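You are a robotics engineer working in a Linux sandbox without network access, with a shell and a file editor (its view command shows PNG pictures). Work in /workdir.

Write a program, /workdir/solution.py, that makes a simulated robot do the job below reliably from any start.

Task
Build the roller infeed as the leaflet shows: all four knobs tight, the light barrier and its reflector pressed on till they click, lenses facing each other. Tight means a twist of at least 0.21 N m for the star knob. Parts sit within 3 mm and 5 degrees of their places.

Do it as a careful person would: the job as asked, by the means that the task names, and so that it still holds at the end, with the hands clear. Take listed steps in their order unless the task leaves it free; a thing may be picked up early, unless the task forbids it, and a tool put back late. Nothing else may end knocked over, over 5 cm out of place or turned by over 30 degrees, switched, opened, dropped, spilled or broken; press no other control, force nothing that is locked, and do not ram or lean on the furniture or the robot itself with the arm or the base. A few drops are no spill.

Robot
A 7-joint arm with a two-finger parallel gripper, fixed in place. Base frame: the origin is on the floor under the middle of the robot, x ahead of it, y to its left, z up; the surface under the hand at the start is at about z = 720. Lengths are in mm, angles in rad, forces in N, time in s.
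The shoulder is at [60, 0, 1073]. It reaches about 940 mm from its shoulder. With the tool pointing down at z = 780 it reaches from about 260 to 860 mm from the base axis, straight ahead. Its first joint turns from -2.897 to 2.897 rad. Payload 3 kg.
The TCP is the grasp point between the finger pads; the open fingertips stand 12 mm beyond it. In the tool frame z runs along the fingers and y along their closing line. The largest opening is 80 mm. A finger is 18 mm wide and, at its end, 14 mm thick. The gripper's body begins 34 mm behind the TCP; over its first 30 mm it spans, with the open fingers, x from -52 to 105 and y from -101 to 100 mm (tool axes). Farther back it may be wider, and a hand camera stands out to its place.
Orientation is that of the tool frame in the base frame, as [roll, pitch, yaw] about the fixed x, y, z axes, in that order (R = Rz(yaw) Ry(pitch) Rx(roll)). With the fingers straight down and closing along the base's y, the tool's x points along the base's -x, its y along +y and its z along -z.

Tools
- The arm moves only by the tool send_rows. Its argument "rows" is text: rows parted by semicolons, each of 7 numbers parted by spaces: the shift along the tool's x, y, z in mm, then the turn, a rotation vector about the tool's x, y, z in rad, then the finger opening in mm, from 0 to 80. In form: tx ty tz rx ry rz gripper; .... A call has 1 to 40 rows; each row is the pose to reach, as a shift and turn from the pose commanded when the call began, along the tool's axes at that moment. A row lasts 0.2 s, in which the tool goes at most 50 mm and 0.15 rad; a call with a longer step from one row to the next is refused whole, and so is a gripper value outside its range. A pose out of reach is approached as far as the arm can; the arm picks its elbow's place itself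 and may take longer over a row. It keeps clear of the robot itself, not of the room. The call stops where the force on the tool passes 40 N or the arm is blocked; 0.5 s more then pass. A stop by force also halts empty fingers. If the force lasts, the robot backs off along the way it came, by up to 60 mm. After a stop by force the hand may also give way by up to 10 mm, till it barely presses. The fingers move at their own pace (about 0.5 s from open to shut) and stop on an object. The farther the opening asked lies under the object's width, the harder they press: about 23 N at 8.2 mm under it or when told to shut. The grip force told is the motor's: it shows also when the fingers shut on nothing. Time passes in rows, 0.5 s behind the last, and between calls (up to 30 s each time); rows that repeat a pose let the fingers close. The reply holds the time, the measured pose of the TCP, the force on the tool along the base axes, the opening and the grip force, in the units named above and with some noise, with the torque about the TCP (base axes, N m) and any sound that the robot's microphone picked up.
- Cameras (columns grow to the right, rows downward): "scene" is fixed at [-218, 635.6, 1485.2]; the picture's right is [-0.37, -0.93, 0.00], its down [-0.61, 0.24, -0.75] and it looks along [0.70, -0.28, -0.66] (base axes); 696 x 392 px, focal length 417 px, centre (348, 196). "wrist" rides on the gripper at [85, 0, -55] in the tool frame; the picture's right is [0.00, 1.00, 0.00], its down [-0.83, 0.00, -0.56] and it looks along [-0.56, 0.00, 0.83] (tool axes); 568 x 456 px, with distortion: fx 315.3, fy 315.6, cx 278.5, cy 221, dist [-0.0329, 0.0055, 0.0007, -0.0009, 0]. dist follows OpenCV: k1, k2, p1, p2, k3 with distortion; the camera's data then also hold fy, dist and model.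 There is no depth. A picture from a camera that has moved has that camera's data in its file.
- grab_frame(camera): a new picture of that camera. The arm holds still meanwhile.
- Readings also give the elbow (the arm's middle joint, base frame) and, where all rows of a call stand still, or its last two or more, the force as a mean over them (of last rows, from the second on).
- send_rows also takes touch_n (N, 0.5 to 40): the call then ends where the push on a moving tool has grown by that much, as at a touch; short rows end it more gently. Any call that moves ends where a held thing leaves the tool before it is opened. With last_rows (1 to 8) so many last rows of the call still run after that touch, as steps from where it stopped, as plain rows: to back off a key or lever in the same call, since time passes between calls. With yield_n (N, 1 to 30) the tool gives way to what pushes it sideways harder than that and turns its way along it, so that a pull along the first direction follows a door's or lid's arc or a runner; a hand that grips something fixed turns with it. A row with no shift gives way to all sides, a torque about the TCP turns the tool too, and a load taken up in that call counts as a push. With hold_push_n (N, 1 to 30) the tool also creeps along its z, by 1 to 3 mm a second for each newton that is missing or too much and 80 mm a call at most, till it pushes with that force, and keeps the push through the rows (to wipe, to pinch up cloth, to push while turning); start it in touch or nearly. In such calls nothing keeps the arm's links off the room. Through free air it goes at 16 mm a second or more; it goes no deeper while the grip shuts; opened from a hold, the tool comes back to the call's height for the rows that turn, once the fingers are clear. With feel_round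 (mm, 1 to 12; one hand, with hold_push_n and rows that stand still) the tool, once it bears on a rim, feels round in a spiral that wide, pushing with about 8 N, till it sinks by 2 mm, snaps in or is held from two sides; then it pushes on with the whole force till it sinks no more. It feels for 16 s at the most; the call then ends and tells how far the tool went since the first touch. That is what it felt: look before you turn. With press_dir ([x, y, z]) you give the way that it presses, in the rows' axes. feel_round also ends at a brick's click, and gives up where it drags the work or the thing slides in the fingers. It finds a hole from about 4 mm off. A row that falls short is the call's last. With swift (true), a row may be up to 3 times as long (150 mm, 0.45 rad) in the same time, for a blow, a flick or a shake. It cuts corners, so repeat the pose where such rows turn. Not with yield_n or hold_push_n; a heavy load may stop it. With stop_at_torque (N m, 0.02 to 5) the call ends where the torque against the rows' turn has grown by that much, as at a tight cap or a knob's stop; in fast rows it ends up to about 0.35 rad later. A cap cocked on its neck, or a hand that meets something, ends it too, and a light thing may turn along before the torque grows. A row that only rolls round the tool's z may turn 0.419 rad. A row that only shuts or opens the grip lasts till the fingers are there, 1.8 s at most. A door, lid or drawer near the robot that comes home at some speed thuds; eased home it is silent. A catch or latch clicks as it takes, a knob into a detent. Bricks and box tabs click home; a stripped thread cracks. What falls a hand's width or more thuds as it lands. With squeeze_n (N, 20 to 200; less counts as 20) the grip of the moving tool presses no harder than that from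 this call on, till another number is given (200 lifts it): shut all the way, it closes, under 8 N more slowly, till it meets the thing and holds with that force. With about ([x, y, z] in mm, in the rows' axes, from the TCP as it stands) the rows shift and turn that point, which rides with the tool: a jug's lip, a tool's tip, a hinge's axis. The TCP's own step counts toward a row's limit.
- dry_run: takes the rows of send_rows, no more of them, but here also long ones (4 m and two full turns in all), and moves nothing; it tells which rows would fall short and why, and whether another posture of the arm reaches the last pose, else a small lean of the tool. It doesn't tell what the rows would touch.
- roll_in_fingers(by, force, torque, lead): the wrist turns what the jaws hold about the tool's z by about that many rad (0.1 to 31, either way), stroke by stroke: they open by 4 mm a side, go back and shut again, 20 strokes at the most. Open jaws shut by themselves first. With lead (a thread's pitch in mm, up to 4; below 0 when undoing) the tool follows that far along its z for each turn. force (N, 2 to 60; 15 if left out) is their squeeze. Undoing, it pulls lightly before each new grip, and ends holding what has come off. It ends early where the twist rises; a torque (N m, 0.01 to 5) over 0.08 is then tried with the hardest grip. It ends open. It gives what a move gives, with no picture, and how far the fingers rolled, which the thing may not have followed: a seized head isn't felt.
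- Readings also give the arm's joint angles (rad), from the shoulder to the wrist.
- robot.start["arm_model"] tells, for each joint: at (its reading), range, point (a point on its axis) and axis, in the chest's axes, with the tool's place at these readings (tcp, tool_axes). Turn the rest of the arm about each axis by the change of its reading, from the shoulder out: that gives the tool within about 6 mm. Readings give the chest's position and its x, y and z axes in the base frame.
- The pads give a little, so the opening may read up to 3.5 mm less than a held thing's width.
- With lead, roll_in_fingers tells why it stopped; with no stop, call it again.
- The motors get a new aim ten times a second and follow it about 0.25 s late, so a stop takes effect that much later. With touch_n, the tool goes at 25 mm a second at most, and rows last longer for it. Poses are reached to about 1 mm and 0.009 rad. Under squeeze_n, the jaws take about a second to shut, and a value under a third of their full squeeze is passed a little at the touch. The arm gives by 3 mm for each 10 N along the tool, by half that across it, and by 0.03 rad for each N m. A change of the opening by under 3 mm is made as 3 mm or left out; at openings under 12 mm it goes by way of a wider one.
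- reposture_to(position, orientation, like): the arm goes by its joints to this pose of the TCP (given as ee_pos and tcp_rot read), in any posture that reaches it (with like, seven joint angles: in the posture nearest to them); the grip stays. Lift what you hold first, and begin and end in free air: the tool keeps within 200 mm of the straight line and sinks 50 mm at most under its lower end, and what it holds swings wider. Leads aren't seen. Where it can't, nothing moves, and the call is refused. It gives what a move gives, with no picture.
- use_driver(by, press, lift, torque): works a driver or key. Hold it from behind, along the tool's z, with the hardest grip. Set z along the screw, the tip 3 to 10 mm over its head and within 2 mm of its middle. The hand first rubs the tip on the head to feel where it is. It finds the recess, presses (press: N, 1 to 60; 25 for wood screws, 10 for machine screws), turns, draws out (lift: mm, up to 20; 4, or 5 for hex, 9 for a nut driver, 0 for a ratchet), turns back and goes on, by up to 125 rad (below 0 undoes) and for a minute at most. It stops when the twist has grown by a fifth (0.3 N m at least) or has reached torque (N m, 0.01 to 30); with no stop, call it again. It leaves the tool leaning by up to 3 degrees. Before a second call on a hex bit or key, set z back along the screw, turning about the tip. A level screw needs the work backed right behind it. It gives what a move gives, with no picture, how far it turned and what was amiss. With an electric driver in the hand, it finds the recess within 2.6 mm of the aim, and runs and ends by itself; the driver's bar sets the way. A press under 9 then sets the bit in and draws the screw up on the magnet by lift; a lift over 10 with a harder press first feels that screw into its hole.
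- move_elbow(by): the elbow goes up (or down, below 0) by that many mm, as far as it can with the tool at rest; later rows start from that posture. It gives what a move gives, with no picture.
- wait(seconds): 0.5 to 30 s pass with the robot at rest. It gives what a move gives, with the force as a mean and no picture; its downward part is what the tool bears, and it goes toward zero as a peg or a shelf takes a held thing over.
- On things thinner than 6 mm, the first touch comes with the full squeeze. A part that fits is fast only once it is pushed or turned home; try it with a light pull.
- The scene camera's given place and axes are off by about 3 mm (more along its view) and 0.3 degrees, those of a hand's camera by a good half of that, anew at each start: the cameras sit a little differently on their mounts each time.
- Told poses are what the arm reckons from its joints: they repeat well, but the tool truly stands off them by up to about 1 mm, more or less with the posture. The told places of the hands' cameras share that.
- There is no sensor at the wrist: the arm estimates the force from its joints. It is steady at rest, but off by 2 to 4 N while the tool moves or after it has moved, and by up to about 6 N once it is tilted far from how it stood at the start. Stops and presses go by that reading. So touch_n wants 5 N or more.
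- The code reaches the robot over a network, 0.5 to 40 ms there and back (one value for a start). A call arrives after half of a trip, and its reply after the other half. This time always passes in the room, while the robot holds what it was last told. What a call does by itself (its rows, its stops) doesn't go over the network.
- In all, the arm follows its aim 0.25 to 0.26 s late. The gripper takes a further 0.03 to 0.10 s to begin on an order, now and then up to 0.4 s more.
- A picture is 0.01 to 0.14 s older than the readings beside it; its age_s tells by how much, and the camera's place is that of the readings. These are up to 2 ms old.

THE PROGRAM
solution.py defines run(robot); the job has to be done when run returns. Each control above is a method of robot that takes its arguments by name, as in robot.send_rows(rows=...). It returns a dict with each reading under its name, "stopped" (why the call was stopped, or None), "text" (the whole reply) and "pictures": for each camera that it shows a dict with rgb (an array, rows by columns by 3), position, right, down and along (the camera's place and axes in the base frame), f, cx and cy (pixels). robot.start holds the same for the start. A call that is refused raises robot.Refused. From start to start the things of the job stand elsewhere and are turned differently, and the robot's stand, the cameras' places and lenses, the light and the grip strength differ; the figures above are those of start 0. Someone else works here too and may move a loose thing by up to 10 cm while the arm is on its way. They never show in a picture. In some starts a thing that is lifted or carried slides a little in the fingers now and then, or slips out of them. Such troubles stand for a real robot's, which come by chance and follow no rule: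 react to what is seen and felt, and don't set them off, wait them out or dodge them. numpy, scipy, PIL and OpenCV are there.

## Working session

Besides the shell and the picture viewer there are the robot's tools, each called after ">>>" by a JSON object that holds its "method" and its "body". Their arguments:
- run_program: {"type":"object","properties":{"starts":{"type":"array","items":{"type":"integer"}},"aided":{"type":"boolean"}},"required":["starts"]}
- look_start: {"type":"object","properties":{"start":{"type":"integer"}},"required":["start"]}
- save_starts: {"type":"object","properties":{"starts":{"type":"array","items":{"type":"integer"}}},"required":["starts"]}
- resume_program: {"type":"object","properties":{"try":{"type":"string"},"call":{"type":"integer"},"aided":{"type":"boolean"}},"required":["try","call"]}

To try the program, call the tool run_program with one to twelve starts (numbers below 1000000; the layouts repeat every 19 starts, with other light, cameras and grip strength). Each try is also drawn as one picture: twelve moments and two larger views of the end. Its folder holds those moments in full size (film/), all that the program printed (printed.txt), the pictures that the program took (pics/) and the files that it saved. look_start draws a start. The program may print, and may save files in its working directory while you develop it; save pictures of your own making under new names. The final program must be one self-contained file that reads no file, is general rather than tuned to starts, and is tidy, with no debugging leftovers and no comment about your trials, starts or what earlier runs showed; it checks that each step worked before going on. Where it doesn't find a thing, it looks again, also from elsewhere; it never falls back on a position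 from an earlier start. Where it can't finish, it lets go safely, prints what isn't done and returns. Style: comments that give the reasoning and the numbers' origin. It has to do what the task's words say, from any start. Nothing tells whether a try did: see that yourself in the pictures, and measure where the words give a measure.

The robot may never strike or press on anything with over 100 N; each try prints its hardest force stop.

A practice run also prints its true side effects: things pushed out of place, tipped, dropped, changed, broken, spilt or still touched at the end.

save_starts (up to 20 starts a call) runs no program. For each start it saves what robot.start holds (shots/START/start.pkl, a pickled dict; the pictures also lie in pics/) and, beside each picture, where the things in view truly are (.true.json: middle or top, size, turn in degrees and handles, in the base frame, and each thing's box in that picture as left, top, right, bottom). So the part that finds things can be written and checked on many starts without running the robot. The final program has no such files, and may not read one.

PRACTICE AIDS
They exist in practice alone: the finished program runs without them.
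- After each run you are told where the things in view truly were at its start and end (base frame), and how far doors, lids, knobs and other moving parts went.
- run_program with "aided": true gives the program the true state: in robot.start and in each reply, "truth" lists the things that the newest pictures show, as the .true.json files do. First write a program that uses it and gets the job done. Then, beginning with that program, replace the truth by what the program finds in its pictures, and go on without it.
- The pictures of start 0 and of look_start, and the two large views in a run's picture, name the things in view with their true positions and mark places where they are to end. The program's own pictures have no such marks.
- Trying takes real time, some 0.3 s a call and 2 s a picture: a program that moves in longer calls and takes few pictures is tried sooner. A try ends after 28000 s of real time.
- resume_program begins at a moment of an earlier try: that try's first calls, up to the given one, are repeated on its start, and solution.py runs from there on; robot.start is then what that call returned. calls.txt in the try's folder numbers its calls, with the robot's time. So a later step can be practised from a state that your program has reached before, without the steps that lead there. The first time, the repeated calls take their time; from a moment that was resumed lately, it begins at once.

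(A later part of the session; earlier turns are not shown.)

```bash
cd /workdir; ls -la . src dev; cat src/10_head.py src/20_shapes.py
```

```text
.:
total 68
drwxr-xr-x 10 agent agent  4096 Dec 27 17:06 .
drwxr-xr-x 22 root  root   4096 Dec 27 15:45 ..
drwxr-xr-x  2 agent agent  4096 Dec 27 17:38 dev
drwxr-xr-x  2 agent agent  4096 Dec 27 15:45 pics
drwxr-xr-x 42 agent agent  4096 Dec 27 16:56 runs
drwxr-xr-x 21 agent agent  4096 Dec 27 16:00 shots
-rw-r--r--  1 agent agent 27152 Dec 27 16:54 solution.py
drwxr-xr-x  2 agent agent  4096 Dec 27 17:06 src
drwxr-xr-x  2 agent agent  4096 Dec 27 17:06 src_old
drwxr-xr-x  3 agent agent  4096 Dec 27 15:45 start0
drwxr-xr-x  2 agent agent  4096 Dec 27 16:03 v

dev:
total 176
drwxr-xr-x  2 agent agent 4096 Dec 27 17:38 .
drwxr-xr-x 10 agent agent 4096 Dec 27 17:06 ..
-rw-r--r--  1 agent agent 2156 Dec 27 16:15 dims.py
-rw-r--r--  1 agent agent  784 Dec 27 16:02 e1.py
-rw-r--r--  1 agent agent  840 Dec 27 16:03 e2.py
-rw-r--r--  1 agent agent  753 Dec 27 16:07 e3.py
-rw-r--r--  1 agent agent  974 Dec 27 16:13 e4.py
-rw-r--r--  1 agent agent  561 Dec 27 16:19 e5.py
-rw-r--r--  1 agent agent 2104 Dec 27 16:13 explib.py
-rw-r--r--  1 agent agent 1310 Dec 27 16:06 geo.py
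-rw-r--r--  1 agent agent 7664 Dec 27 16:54 h0.py
-rw-r--r--  1 agent agent 1189 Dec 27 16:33 k1.py
-rwxr-xr-x  1 agent agent  253 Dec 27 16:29 lg.sh
-rw-r--r--  1 agent agent  847 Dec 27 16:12 lib.py
-rw-r--r--  1 agent agent 1795 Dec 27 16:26 m1.py
-rw-r--r--  1 agent agent 1225 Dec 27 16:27 m2.py
-rw-r--r--  1 agent agent  763 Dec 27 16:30 m3.py
-rw-r--r--  1 agent agent 1270 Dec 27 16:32 m4.py
-rw-r--r--  1 agent agent 1322 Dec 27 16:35 m5.py
-rw-r--r--  1 agent agent  266 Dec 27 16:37 m6.py
-rw-r--r--  1 agent agent  603 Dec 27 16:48 m7.py
-rw-r--r--  1 agent agent 1253 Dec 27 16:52 m8.py
-rw-r--r--  1 agent agent  968 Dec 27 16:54 m9.py
-rwxr-xr-x  1 agent agent  157 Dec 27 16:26 mk.sh
-rw-r--r--  1 agent agent  779 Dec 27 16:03 mont.py
-rw-r--r--  1 agent agent 1031 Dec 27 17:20 sv.py
-rw-r--r--  1 agent agent 2135 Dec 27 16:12 t1.py
-rw-r--r--  1 agent agent  392 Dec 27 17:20 t10.py
-rw-r--r--  1 agent agent 1203 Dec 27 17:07 t11.py
-rw-r--r--  1 agent agent  646 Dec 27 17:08 t12.py
-rw-r--r--  1 agent agent 1598 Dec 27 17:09 t13.py
-rw-r--r--  1 agent agent  778 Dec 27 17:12 t14.py
-rw-r--r--  1 agent agent  685 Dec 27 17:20 t15.py
-rw-r--r--  1 agent agent 1121 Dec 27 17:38 t16.py
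-rw-r--r--  1 agent agent  370 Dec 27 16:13 t2.py
-rw-r--r--  1 agent agent 1641 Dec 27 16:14 t3.py
-rw-r--r--  1 agent agent 1900 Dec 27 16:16 t4.py
-rw-r--r--  1 agent agent 2175 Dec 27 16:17 t5.py
-rw-r--r--  1 agent agent  230 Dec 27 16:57 t6.py
-rw-r--r--  1 agent agent 1125 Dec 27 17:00 t7.py
-rw-r--r--  1 agent agent  647 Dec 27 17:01 t8.py
-rw-r--r--  1 agent agent  870 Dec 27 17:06 t9.py
-rw-r--r--  1 agent agent  483 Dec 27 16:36 vv.py

src:
total 52
drwxr-xr-x  2 agent agent  4096 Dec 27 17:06 .
drwxr-xr-x 10 agent agent  4096 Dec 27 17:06 ..
-rw-r--r--  1 agent agent  2164 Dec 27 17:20 10_head.py
-rw-r--r--  1 agent agent  7661 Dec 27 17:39 20_shapes.py
-rw-r--r--  1 agent agent  7868 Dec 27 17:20 25_parts.py
-rw-r--r--  1 agent agent 11167 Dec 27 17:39 30_vision.py
-rw-r--r--  1 agent agent 10738 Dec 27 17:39 35_search.py
import collections
import functools
import itertools

import cv2
import numpy as np
from scipy import ndimage
from scipy.spatial.transform import Rotation

# ---------------------------------------------------------------------------
# Poses: 4 x 4 matrices, lengths in mm.
# ---------------------------------------------------------------------------

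X, Y, Z = np.eye(3)
QUARTER, HALF = np.pi / 2, np.pi  # of a turn
TABLE = 720.0  # height of the bench top, from the task
SHOULDER = np.array([60.0, 0.0, 1073.0])  # from the task


def unit(v):
    v = np.asarray(v, float)
    return v / np.maximum(np.linalg.norm(v, axis=-1, keepdims=True), 1e-9)


def pose(place=(0, 0, 0), axes=np.eye(3)):
    T = np.eye(4)
    T[:3, :3], T[:3, 3] = axes, place
    return T


def shift(x=0.0, y=0.0, z=0.0):
    return pose((x, y, z))


def turn(vector):
    return pose(axes=Rotation.from_rotvec(np.asarray(vector, float)).as_matrix())


def turn_of(T):
    return Rotation.from_matrix(T[:3, :3]).as_rotvec()


def inverse(T):
    return pose(-T[:3, :3].T @ T[:3, 3], T[:3, :3].T)


def apply(T, points):
    return np.asarray(points, float) @ T[:3, :3].T + T[:3, 3]


def nudge(six):
    """The small move given by a shift and a rotation vector."""
    return shift(*six[:3]) @ turn(six[3:])


def six_of(T):
    return np.r_[T[:3, 3], turn_of(T)]


def turned_about(T, point, vector):
    """T after a turn about a point, both given in the base frame."""
    return shift(*point) @ turn(vector) @ shift(*-np.asarray(point)) @ T


def bearing(v):
    return float(np.arctan2(v[1], v[0]))


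def wrap(angle):
    return (angle + np.pi) % (2 * np.pi) - np.pi


def angle_between(a, b):
    return float(np.arccos(np.clip(unit(a) @ unit(b), -1, 1)))


def spaced(a, b, pitch):
    """Even steps from a to b, both included, none longer than the pitch."""
    return np.linspace(a, b, int(np.ceil(np.linalg.norm(np.subtract(b, a)) / pitch)) + 1)


def level(T):
    """The pose on the bench top under T, with T's heading."""
    return shift(T[0, 3], T[1, 3], TABLE) @ turn(Z * bearing(T[:3, 0]))


def cross2(a, b):
    return a[..., 0] * b[..., 1] - a[..., 1] * b[..., 0]


# ---------------------------------------------------------------------------
# Shapes. Every part is a few prisms, which give its edges, outline and bulk.
# ---------------------------------------------------------------------------

ALONG = {"z": np.eye(4),                         # outline in (x, y)
         "x": pose(axes=np.c_[Y, Z, X]),         # outline in (y, z)
         "y": pose(axes=np.c_[Z, X, Y])}         # outline in (z, x)


class Prism:
    """An outline drawn out from lo to hi along one of the part's axes.

    `edges` names those worth fitting: the "lo" rim, the "hi" rim and the "side" edges.
    A prism that isn't `solid` (a hole's rim) hides nothing.
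    """

    def __init__(self, outline, lo, hi, along="z", edges="lo hi side", solid=True):
        xy = np.asarray(outline, float)
        if cross2(xy, np.roll(xy, -1, 0)).sum() < 0:
            xy = xy[::-1]
        self.xy, self.run = xy, np.roll(xy, -1, 0) - xy
        self.lo, self.hi, self.solid, self.T = lo, hi, solid, ALONG[along]
        count, axes = len(xy), self.T[:3, :3]
        self.low, self.high = (np.c_[xy, np.full(count, h)] @ axes.T for h in (lo, hi))
        side = unit(np.c_[self.run[:, 1], -self.run[:, 0], np.zeros(count)]) @ axes.T
        up, before = np.tile(axes[:, 2], (count, 1)), np.roll(side, 1, 0)
        # Facets that meet at under 45 degrees stand for a curve: they show only as its outline.
        sharp = (side * before).sum(1) < 0.7
        always = np.ones(count, bool)
        kinds = {"lo": (self.low, np.roll(self.low, -1, 0), side, -up, always),
                 "hi": (self.high, np.roll(self.high, -1, 0), side, up, always),
                 "side": (self.low, self.high, side, before, sharp)}
        self.edges = [kinds[name] for name in edges.split()]

    def covers(self, xy):
        """Whether points lie within the outline (by counting crossings)."""
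        rise = xy[:, None, 1] - self.xy[:, 1]
        share = rise / np.where(self.run[:, 1] == 0, 1e-12, self.run[:, 1])
        spans = (rise < 0) != (rise < self.run[:, 1])
        return (spans & (xy[:, None, 0] < self.xy[:, 0] + share * self.run[:, 0])).sum(1) % 2 == 1

    def hides(self, points, eye):
        """Whether the prism stands between the points and the eye."""
        p, d = points @ self.T[:3, :3], (eye - points) @ self.T[:3, :3]
        to = self.xy - p[:, None, :2]
        slant = cross2(d[:, None, :2], self.run) + 1e-12
        t, share = cross2(to, self.run) / slant, cross2(to, d[:, None, :2]) / slant
        height = p[:, None, 2] + t * d[:, None, 2]
        hit = ((t > 0) & (t < 1) & (share >= 0) & (share <= 1)
               & (height > self.lo) & (height < self.hi)).any(1)
        for cap in (self.lo, self.hi):
            t = (cap - p[:, 2]) / (d[:, 2] + 1e-12)
            hit |= (t > 0) & (t < 1) & self.covers(p[:, :2] + t[:, None] * d[:, :2])
        return hit

    def distance(self, points):
        """Distance from the prism's surface, below zero inside."""
        p = points @ self.T[:3, :3]
        to = p[:, None, :2] - self.xy
        share = np.clip((to * self.run).sum(2) / (self.run ** 2).sum(1), 0, 1)
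        across = np.linalg.norm(to - share[..., None] * self.run, axis=2).min(1)
        across = np.where(self.covers(p[:, :2]), -across, across)
        along = np.maximum(self.lo - p[:, 2], p[:, 2] - self.hi)
        outside = np.hypot(np.maximum(across, 0), np.maximum(along, 0))
        return outside + np.minimum(np.maximum(across, along), 0)

    def skin(self, pitch):
        """Points all over the surface, no farther apart than the pitch."""
        rim = np.vstack([spaced(a, a + run, pitch)[:-1] for a, run in zip(self.xy, self.run)])
        cap = np.array(list(itertools.product(*(spaced(a.min(), a.max(), pitch) for a in self.xy.T))))
        cap = cap[self.covers(cap)]
        layers = [*((rim, h) for h in spaced(self.lo, self.hi, pitch)), (cap, self.lo), (cap, self.hi)]
        return apply(self.T, np.vstack([np.c_[xy, np.full(len(xy), h)] for xy, h in layers]))


def rectangle(a0, a1, b0, b1):
    return [(a0, b0), (a1, b0), (a1, b1), (a0, b1)]


def circle(radius, a=0.0, b=0.0, facets=36):
    angle = np.arange(facets) * 2 * np.pi / facets
    return np.c_[a + radius * np.cos(angle), b + radius * np.sin(angle)]


def box(x0, x1, y0, y1, z0, z1, **options):
    return Prism(rectangle(x0, x1, y0, y1), z0, z1, **options)


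class Shape:
    """A part's prisms and the name of its colour (see COLOURS)."""

    def __init__(self, colour, *prisms, middle=None):
        self.colour = colour
        self.solids = [p for p in prisms if p.solid]
        self.corners = np.vstack([np.r_[p.low, p.high] for p in self.solids])
        self.middle = (self.corners.min(0) + self.corners.max(0)) / 2 if middle is None else np.array(middle)
        self.radius = np.linalg.norm(self.corners - self.middle, axis=1).max()
        groups = [group for p in prisms for group in p.edges]
        self.edges = [np.concatenate(column) for column in zip(*groups)]

    def hides(self, points, eye):
        hit = np.zeros(len(points), bool)
        ray = unit(eye - points)
        near = np.linalg.norm(np.cross(self.middle - points, ray), axis=1) < self.radius
        for prism in self.solids if near.any() else ():
            hit[near] |= prism.hides(points[near], eye)
        return hit

    def distance(self, points):
        return np.min([p.distance(points) for p in self.solids], axis=0)

    def apart(self, T, U):
        """How far the shape at T sticks out of the shape at U."""
        return self.distance(apply(inverse(U) @ T, self.corners[::len(self.corners) // 48 + 1])).max()

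    def overlaps(self, T, other, U):
        """Whether the shape at T shares a good part of its bulk with another at U."""
        points = apply(inverse(U) @ T, self.probes[0])
        near = ((points > other.corners.min(0) - 1) & (points < other.corners.max(0) + 1)).all(1)
        return near.mean() > 0.12 and (other.distance(points[near]) < 0.5).sum() > 0.12 * len(points)

    @functools.cache
    def skin(self, pitch):
        return np.vstack([p.skin(pitch) for p in self.solids])

    def probes(self):
        """Random points in the shape and in a shell round it, to compare with what is seen."""
        low, high = self.corners.min(0) - 8, self.corners.max(0) + 8
        points = np.random.default_rng(0).uniform(low, high, (6000, 3))
        distance = self.distance(points)
        return points[distance < -0.5][:80], points[(distance > 3) & (distance < 8)][:160]

    def edge_points(self, eye, step):
        """Points on the edges that the eye sees, with each edge's direction and outward side."""
        a, b, one, other, sharp = self.edges
        sees_one, sees_other = (((eye - a) * n).sum(1) > 0 for n in (one, other))
        keep = (sees_one != sees_other) | (sees_one & sharp)
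        a, run, out = a[keep], (b - a)[keep], unit(one + other)[keep]
        # Even spacing along all the edges, end to end.
        length = np.linalg.norm(run, axis=1)
        ends = np.cumsum(length)
        at = np.arange(step / 2, ends[-1], step) if len(ends) else np.zeros(0)
        k = np.searchsorted(ends, at)
        back = ends[k] - at
        points = a[k] + run[k] * (1 - back / length[k])[:, None]
        # Corners are rounded in the pictures: stay off the ends of straight edges.
        margin = np.where(length[k] > 5, np.minimum(step / 2, length[k] / 4), 0)
        good = (back >= margin) & (length[k] - back >= margin)
        good &= ~self.hides(points + 0.15 * out[k], eye)
        return points[good], unit(run[k])[good], out[k][good]
```

```bash
cd /workdir; cat src/25_parts.py src/30_vision.py
```

```text
# ---------------------------------------------------------------------------
# The kit. Its sizes come from fitting these shapes to close wrist pictures;
# where each part goes is what the leaflet shows.
# ---------------------------------------------------------------------------

# The frame: origin on the bench under its middle, x toward the end stop, -y the label's side.
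BEAM_TOP = 46.0
SLOTS = -133.0 + 47.0 * np.arange(6)
GROOVE = 141.0
STUDS = [(x, y) for y in (77.0, -77.0) for x in (-109.5, 31.5)]
PEG_X, PEG_Y = 118.0, 79.0  # the square peg is at -y, the flat one at +y
LENS_HEIGHT = 29.0  # over the foot of the light barrier and of the reflector


def frame_shape():
    inner, outer, end, notch_end = 58.1, 89.75, 154.85, 67.55
    beam = [(end, inner), (end, outer), (-end, outer), (-end, inner)]
    for x, half in [*((x, 4.75) for x in SLOTS), (GROOVE, 3.7)]:
        beam += [(x - half, inner), (x - half, notch_end), (x + half, notch_end), (x + half, inner)]
    beams = [Prism(np.array(beam) * [1, side], 0, BEAM_TOP, edges="hi") for side in (1, -1)]
    bars = [box(x - 15, x + 15, -inner, inner, 0, 10, edges="") for x in (-130, 0, 135)]
    studs = [Prism(circle(3, x, y, 12), BEAM_TOP, BEAM_TOP + 10.5, edges="") for x, y in STUDS]
    pegs = [box(PEG_X - a, PEG_X + a, y - b, y + b, BEAM_TOP, BEAM_TOP + 11, edges="")
            for y, a, b in ((-PEG_Y, 4.6, 4.6), (PEG_Y, 9, 2.5))]
    return Shape("metal", *beams, *bars, *studs, *pegs)


FRAME = frame_shape()

# How a part can lie on the bench, and how often it must then be set down anew before the hand
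# can take it the way that it is mounted.
Rest = collections.namedtuple("Rest", "pose stops")
# Where the TCP goes, the line along which the jaws close, the width there, and a cost for choosing it.
Pinch = collections.namedtuple("Pinch", "point across width cost")


class Kind:
    """A kind of part. Its own z points up once it is mounted.

    rests:  (rotation vector, stops) for each way to lie, and optionally the height of what it lies on
    twins:  rotation vectors that leave the part as it is
    alike:  more that leave only its outline as it is
    lean:   how far the tool may lean while it mounts the part
    rise:   how far over its seat the part is clear of the frame
    """

    def __init__(self, name, count, shape, rests, pinches, lean, rise, twins=(), alike=()):
        self.name, self.count, self.shape, self.lean, self.rise = name, count, shape, lean, rise
        self.pinches = [Pinch(*p) for p in pinches]
        self.twins = [turned_about(np.eye(4), shape.middle, v) for v in (0 * Z, *twins)]
        self.alike = self.twins + [turned_about(np.eye(4), shape.middle, v) for v in alike]
        self.rests, self.looks = [], []
        for vector, stops, *raised in rests:
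            T = turn(vector) @ shift(*-shape.middle)
            T = shift(z=sum(raised) - apply(T, shape.corners)[:, 2].min()) @ T
            if not raised:
                self.rests.append(Rest(T, stops))
            if not any(np.allclose((T @ a)[2], U[2]) for a in self.alike for U in self.looks):
                self.looks.append(T)

    def snapped(self, T):
        """The pose T made level, if it is nearly one of the ways to lie; and whether it is."""
        if self is ROLLER:  # its spin means nothing: take the one with x level
            across = unit(np.cross(T[:3, 1], Z))
            T = pose(T[:3, 3], np.c_[across, T[:3, 1], np.cross(across, T[:3, 1])])
        middle, best = apply(T, self.shape.middle), (1.0, T)
        for rest, a in itertools.product(self.looks, self.alike):
            up = T[:3, :3] @ (rest @ a)[2, :3]
            tilt, drop = angle_between(up, Z), middle[2] - TABLE - apply(rest, self.shape.middle)[2]
            if np.hypot(tilt / 0.1, drop / 6) < best[0]:
                U = shift(z=-drop) @ turned_about(T, middle, unit(np.cross(up, Z)) * tilt)
                best = (np.hypot(tilt / 0.1, drop / 6), U)
        return best[1], best[0] < 1


def star_outline():
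    angle = np.arange(40) * 2 * np.pi / 40
    return (14 + 2.5 * np.cos(5 * angle))[:, None] * np.c_[-np.sin(angle), np.cos(angle)]


def sensor_kind(name, colour, width, depth):
    """A box that looks along its +y and has its socket in its foot."""
    return Kind(name, 1, Shape(colour, box(-width / 2, width / 2, -depth / 2, depth / 2, 0, 41.5)),
                rests=[(0 * X, 0), *((QUARTER * v, 1) for v in (X, -X, Y, -Y)), (HALF * X, 2)],
                pinches=[((0, 0, z), across, w, cost + (z < 20))
                         for z in (33.5, 8) for across, w, cost in ((X, width, 0), (Y, depth, 0.5))],
                lean=0.03, rise=11, alike=HALF * np.eye(3))


# Origin at its middle, y along the axle. On their board the rollers lie 6 mm higher, and the
# fingertips clear its ribs with the TCP 4 mm over the axle.
ROLLER = Kind("roller", 6,
              Shape("metal", Prism(circle(15), -54.4, 54.4, "y"), Prism(circle(3.9, facets=24), -66.4, 66.4, "y")),
              rests=[(0 * X, 0), (0 * X, 0, 6)],
              pinches=[((0, y, 4), X, 30, abs(y) / 40) for y in (0, 22, -22)],
              lean=0.6, rise=24, twins=[HALF * Z])
# The others have their origin under the middle of the face that they stand on when mounted.
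STOP = Kind("end stop", 1,
            Shape("yellow", Prism([(8.9, 55.3), (2.9, 55.3), (2.9, 66), (-2.9, 66), (-2.9, 55.3), (-8.9, 55.3),
                                   (-8.9, -55.3), (-2.9, -55.3), (-2.9, -66), (2.9, -66), (2.9, -55.3),
                                   (8.9, -55.3)], 0, 65)),
            rests=[(0 * X, 0), (QUARTER * X, 1), (QUARTER * Y, 2)],
            pinches=[*(((0, y, z), X, 17.8, abs(y) / 60) for y in (0, 22, -22, 44, -44) for z in (53, 12)),
                     *(((0, y, 32.5), Z, 65, 1) for y in (0, 42, -42))],
            lean=0.6, rise=34, twins=HALF * np.eye(3))
# An angle along x with its upright flange at -y, and two holes for the studs.
RAIL = Kind("guide rail", 2,
            Shape("green", Prism([(-15.8, 0), (15.8, 0), (15.8, 4), (-12, 4), (-12, 28), (-15.8, 28)],
                                 -109.6, 109.6, "x"),
                  *(Prism(circle(3.7, x, 3, 16), 0, 4, edges="hi", solid=False) for x in (-70.5, 70.5))),
            rests=[(0 * X, 0), (QUARTER * X, 9)],
            pinches=[((x, -13.9, 20), Y, 3.8, abs(x) / 40) for x in (0, 30, -30)],
            lean=0.45, rise=11)
# It lies on two lobes of its star, level or with its stem on the bench too. Jaws that close
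# square to a lobe meet it evenly from both sides.
KNOB = Kind("star knob", 4,
            Shape("black", Prism(circle(7.6), 0, 12, edges="lo side"), Prism(circle(7.1), 12, 28.3, edges="side"),
                  Prism(star_outline(), 28.3, 41.5), middle=(0, 0, 20.75)),
            rests=[(0 * X, 0), (QUARTER * X, 1), ((QUARTER - 0.21) * X, 1), (HALF * X, 2)],
            pinches=[((0, 0, z), turn(Z * k * HALF / 5)[:3, 0], width, cost)
                     for z, width, cost in ((36.5, 31, 0), (8, 15.2, 1)) for k in range(5)],
            lean=0.03, rise=7, twins=[Z * k * 2 * HALF / 5 for k in range(1, 5)])
REFLECTOR = sensor_kind("reflector", "red", 25.7, 15.6)
BARRIER = sensor_kind("light barrier", "blue", 25.6, 19.8)
KINDS = (ROLLER, STOP, RAIL, KNOB, REFLECTOR, BARRIER)

# The seats in the frame's axes, in the leaflet's order. The rails' flanges face the rollers, and
# the lenses face each other.
Seat = collections.namedtuple("Seat", "kind pose")
SEATS = [*(Seat(ROLLER, shift(x, 0, 37)) for x in SLOTS),
         Seat(STOP, shift(GROOVE, 0, 12)),
         Seat(RAIL, shift(-39, 74, BEAM_TOP)),
         Seat(RAIL, shift(-39, -74, BEAM_TOP) @ turn(HALF * Z)),
         *(Seat(KNOB, shift(x, y, BEAM_TOP + 4)) for x, y in STUDS),
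         Seat(REFLECTOR, shift(PEG_X, PEG_Y, BEAM_TOP) @ turn(HALF * Z)),
         Seat(BARRIER, shift(PEG_X, -PEG_Y, BEAM_TOP))]


# ---------------------------------------------------------------------------
# Pictures: projection, colours, and fitting a shape's edges.
# ---------------------------------------------------------------------------

# Ranges of warmth, greenness and lightness (see hues), each taken from the bench top's. That
# cancels a camera's colour cast and exposure. Grey lies 0.3 below the bench in warmth.
COLOURS = {"bench": ((-0.13, 0.15), (-0.07, 0.07), (-0.9, 0.5)),
           "metal": ((-0.55, -0.2), (-0.12, 0.05), (-0.45, 9)),
           "black": ((-0.6, -0.06), (-0.15, 0.1), (-9, -0.45)),
           "green": ((-9, -0.12), (0.1, 9), (-9, 9)),
           "yellow": ((0.4, 9), (0.17, 9), (-9, 9)),
           "red": ((0.1, 9), (-9, -0.24), (-9, 9)),
           "blue": ((-9, -0.55), (-0.3, 0.12), (-9, 9))}


def hues(rgb):
    """Warmth, greenness and lightness. As logarithms, the first two don't change in a shadow."""
    red, green, blue = np.log(cv2.GaussianBlur(rgb, (0, 0), 0.8) + 4).transpose(2, 0, 1)
    return np.dstack([red - blue, green - (red + blue) / 2, (red + green + blue) / 3])


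class Camera:
    """What is learnt about a camera: how it truly sits on its mount, and how it shows the bench."""

    def __init__(self):
        self.mount, self.tint = np.eye(4), None

    def learn_tint(self, views):
        """The bench is the common colour that is 0.3 warmer than the common grey."""
        seen = np.concatenate([hues(v.rgb)[::3, ::3, :2].reshape(-1, 2) for v in views])
        counts, warmth = np.histogram(seen[np.abs(seen[:, 1]) < 0.12, 0], 150, (-0.5, 1))
        counts = ndimage.gaussian_filter1d(counts.astype(float), 3)
        self.tint = np.array([warmth[30 + np.argmax(counts[30:] * counts[:-30])], 0])
        for width in (0.12, 0.06, 0.04):
            self.tint = np.median(seen[(np.abs(seen - self.tint) < (0.08, width)).all(1)], axis=0)


class View:
    """One picture with its camera's pose and lens, and the hand's pose when it was taken."""

    def __init__(self, picture, camera, tool=None, blinds=()):
        self.rgb = np.asarray(picture["rgb"])[..., :3].astype(np.float32)
        self.size = np.array(self.rgb.shape[1::-1])
        self.focal = np.array([picture["f"], picture.get("fy", picture["f"])])
        self.centre = np.array([picture["cx"], picture["cy"]])
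        self.dist = np.asarray(picture.get("dist", np.zeros(5)), float)
        axes = np.c_[picture["right"], picture["down"], picture["along"]]
        self.told = pose(picture["position"], Rotation.from_matrix(axes).as_matrix())
        self.camera, self.tool = camera, tool
        self.blinds = list(blinds)  # (shape, pose) of what rides in front of the lens
        red, green, blue = self.rgb.transpose(2, 0, 1)
        # Brightness and two colour differences: linear in the pixels, so blur doesn't move an edge.
        self.tones = np.dstack([(red + green + blue) / 3, red - blue, green - (red + blue) / 2])
        self.shades = {}

    @property
    def pose(self):
        return self.told @ self.camera.mount

    @property
    def eye(self):
        return self.pose[:3, 3]

    def project(self, points):
        """Pixels of points in the base frame (OpenCV's distortion model)."""
        local = apply(inverse(self.pose), points)
        depth = np.maximum(local[..., 2], 1e-3)
        x, y = (local[..., 0] / depth).clip(-2, 2), (local[..., 1] / depth).clip(-2, 2)
        k1, k2, p1, p2, k3 = self.dist
        r2 = x * x + y * y
        gain = 1 + r2 * (k1 + r2 * (k2 + r2 * k3)) + 2 * (p1 * y + p2 * x)
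        return np.stack([x * gain + p2 * r2, y * gain + p1 * r2], -1) * self.focal + self.centre

    def within(self, pixels, margin=3):
        return ((pixels >= margin) & (pixels <= self.size - 1 - margin)).all(-1)

    def hidden(self, points, others=()):
        hit = np.zeros(len(points), bool)
        for shape, T in [*self.blinds, *others]:
            back = inverse(T)
            hit |= shape.hides(apply(back, points), apply(back, self.eye))
        return hit

    def outline(self, *things):
        """The mask that these (shape, pose) fill."""
        mask = np.zeros(self.rgb.shape[:2], np.uint8)
        for shape, T in things:
            for prism in shape.solids:
                rims = self.project(apply(T, np.stack([prism.low, prism.high])))
                low, high = np.round(rims * 8).astype(np.int32)
                walls = np.stack([low, np.roll(low, -1, 0), np.roll(high, -1, 0), high], 1)
                for face in (low, high, *walls):
                    cv2.fillPoly(mask, [face], 1, shift=3)
        return mask

    def clear(self, others=()):
        """The mask of what is neither a finger nor one of these things."""
        return 1 - cv2.dilate(self.outline(*self.blinds, *others), np.ones((5, 5), np.uint8))

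    def shade(self, colour):
        """For each pixel, from 0 to 1, how well it has this colour."""
        if colour not in self.shades:
            seen = hues(self.rgb) - np.r_[self.camera.tint, 0].astype(np.float32)
            bench = (np.abs(seen[..., :2]) < (0.08, 0.04)).all(2)
            seen[..., 2] -= np.median(seen[..., 2][bench] if bench.mean() > 0.01 else seen[..., 2])
            low, high = np.float32(COLOURS[colour]).T
            room = np.minimum(seen - low, high - seen) / np.float32([0.08, 0.04, 0.2])
            self.shades[colour] = (0.5 + room.min(2)).clip(0, 1)
        return self.shades[colour]

    def solid(self, colour):
        """Like shade, but a sensor's housing is taken as a whole, with its lens."""
        shade = self.shade(colour)
        if colour in ("red", "blue"):
            shade = shade.copy()
            for rim in cv2.findContours(np.uint8(shade > 0.5), cv2.RETR_EXTERNAL, cv2.CHAIN_APPROX_SIMPLE)[0]:
                cv2.fillConvexPoly(shade, cv2.convexHull(rim), 1)
        return shade


def sample(image, pixels):
    """Bilinear values of an image at an array of pixel positions."""
    grid = np.asarray(pixels, np.float32)
    flat = grid.reshape(-1, 2)
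    rows = np.resize(flat, (-(-len(flat) // 512), 512, 2))  # remap limits a row's length
    values = cv2.remap(image, rows[..., 0], rows[..., 1], cv2.INTER_LINEAR,
                       borderMode=cv2.BORDER_REPLICATE)
    return values.reshape(-1, *image.shape[2:])[:len(flat)].reshape(*grid.shape[:-1], *image.shape[2:])


def edge_matches(view, shape, T, reach, others=(), by_colour=False):
    """Searches across each visible edge of the shape for that edge in the picture.

    Returns the shape's points, the pixels found for them, the edges' normals in the picture,
    and how many points were tried.
    """
    eye = apply(inverse(T), view.eye)
    mm_per_pixel = max(np.linalg.norm(eye - shape.middle), 60) / view.focal[0]
    points, run, out = shape.edge_points(eye, 4 * mm_per_pixel)
    world = apply(T, points)
    pixels = view.project(world)
    keep = view.within(pixels, reach + 3)
    keep[keep] = ~view.hidden(apply(T, points + 0.6 * out)[keep], others)
    points, run, out, pixels = points[keep], run[keep], out[keep], pixels[keep]
    if not len(points):
        return points, pixels, pixels, 0
    along = unit(view.project(apply(T, points + 0.1 * run)) - pixels)
    normal = along[:, ::-1] * [1, -1]
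    outward = ((view.project(apply(T, points + 0.1 * out)) - pixels) * normal).sum(1)
    normal *= np.where(outward < 0, -1, 1)[:, None]
    steps = np.arange(-reach - 3, reach + 3.01, 0.5)
    grid = (pixels[:, None, None] + steps[None, :, None, None] * normal[:, None, None]
            + np.array([-1.0, 0, 1])[None, None, :, None] * along[:, None, None])
    if by_colour:
        # Only the outer outline counts: there the part's colour ends.
        rim = sample(view.outline((shape, T)).astype(np.float32), pixels + 2.5 * normal) < 0.3
        total = np.cumsum(sample(view.solid(shape.colour), grid).mean(2), axis=1)
        strength = (2 * total[:, 5:-7] - total[:, :-12] - total[:, 10:-2]) / 5 * rim[:, None]
        least, tried = 0.3, int(rim.sum())
    else:
        profile = sample(view.tones, grid).mean(2)
        strength = np.linalg.norm(profile[:, 8:-4] - profile[:, 4:-8], axis=2)
        least, tried = 6.0, len(points)  # grain leaves about 2 grey levels here
    steps = steps[6:-6]
    peak = np.zeros(strength.shape, bool)
    peak[:, 1:-1] = (strength[:, 1:-1] >= strength[:, :-2]) & (strength[:, 1:-1] > strength[:, 2:])
    best = (strength * peak * np.exp(-0.5 * (steps / reach) ** 2)).argmax(1).clip(1, len(steps) - 2)
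    row = np.arange(len(best))
    before, top, after = (strength[row, best + k] for k in (-1, 0, 1))
    offset = steps[best] + 0.25 * (after - before) / np.maximum(2 * top - before - after, 1e-6)
    good = peak[row, best] & (top > least)
    return points[good], (pixels + offset[:, None] * normal)[good], normal[good], tried


def settle(residuals, start, spread, scale):
    """Robust Gauss-Newton: least pixel residuals, with each unknown held to 0 +- its spread.

    Errors along one edge go together, so a point counts as if it were good to only 1 px.
    """
    x, spread = np.array(start, float), np.asarray(spread, float)
    probes = np.diag(np.minimum(spread, 1) * 1e-3)
    for _ in range(4):
        r = residuals(x)
        J = np.stack([(residuals(x + h) - r) / h.sum() for h in probes], 1)
        weight = 1 / (1 + (r / scale) ** 2) ** 2
        normal = J.T @ (J * weight[:, None]) + np.diag(spread ** -2)
        x -= np.linalg.solve(normal, J.T @ (weight * r) + x / spread ** 2)
    return x


def misses(view, T, matches):
    points, pixels, normal, _ = matches
    return ((view.project(apply(T, points)) - pixels) * normal).sum(1)


# The rounds of a fit: how many pixels each searches across an edge, and whether by colour alone.
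COARSE = ((16, True), (10, True), (5, True), (3, False), (2, False), (2, False))
FINE = ((6, False), (4, False), (3, False), (2, False), (2, False))
WIDE = ((10, False), *FINE)
Fit = collections.namedtuple("Fit", "pose share count")


def fit(views, shape, T, spread, pivot=None, rounds=COARSE, others=()):
    """Fits a shape's pose to pictures, from the guess T.

    `spread` says how far the guess may be off (3 shifts, 3 turns) in the axes of `pivot`, by
    default the base's axes at the part's middle. Returns the pose, the share of the visible
    edge points that then lie on an edge of the picture, and their number.
    """
    pivot = shift(*apply(T, shape.middle)) if pivot is None else pivot
    rest, x = inverse(pivot) @ T, np.zeros(6)
    views = [v for v in views if v.within(v.project(apply(T, shape.probes[1]))).any()]
    if not views:
        return Fit(T, 0.0, 0)

    def placed(x):
        return pivot @ nudge(x) @ rest

    for reach, by_colour in rounds:
        found = [edge_matches(v, shape, placed(x), reach, others, by_colour) for v in views]

        def residuals(x):
            return np.concatenate([misses(v, placed(x), m) for v, m in zip(views, found)])

        x = settle(residuals, x, spread, 0.6 * reach)
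    on_edge, tried = int((np.abs(residuals(x)) < 0.9).sum()), sum(m[3] for m in found)
    return Fit(placed(x), on_edge / max(tried, 1), on_edge)
```

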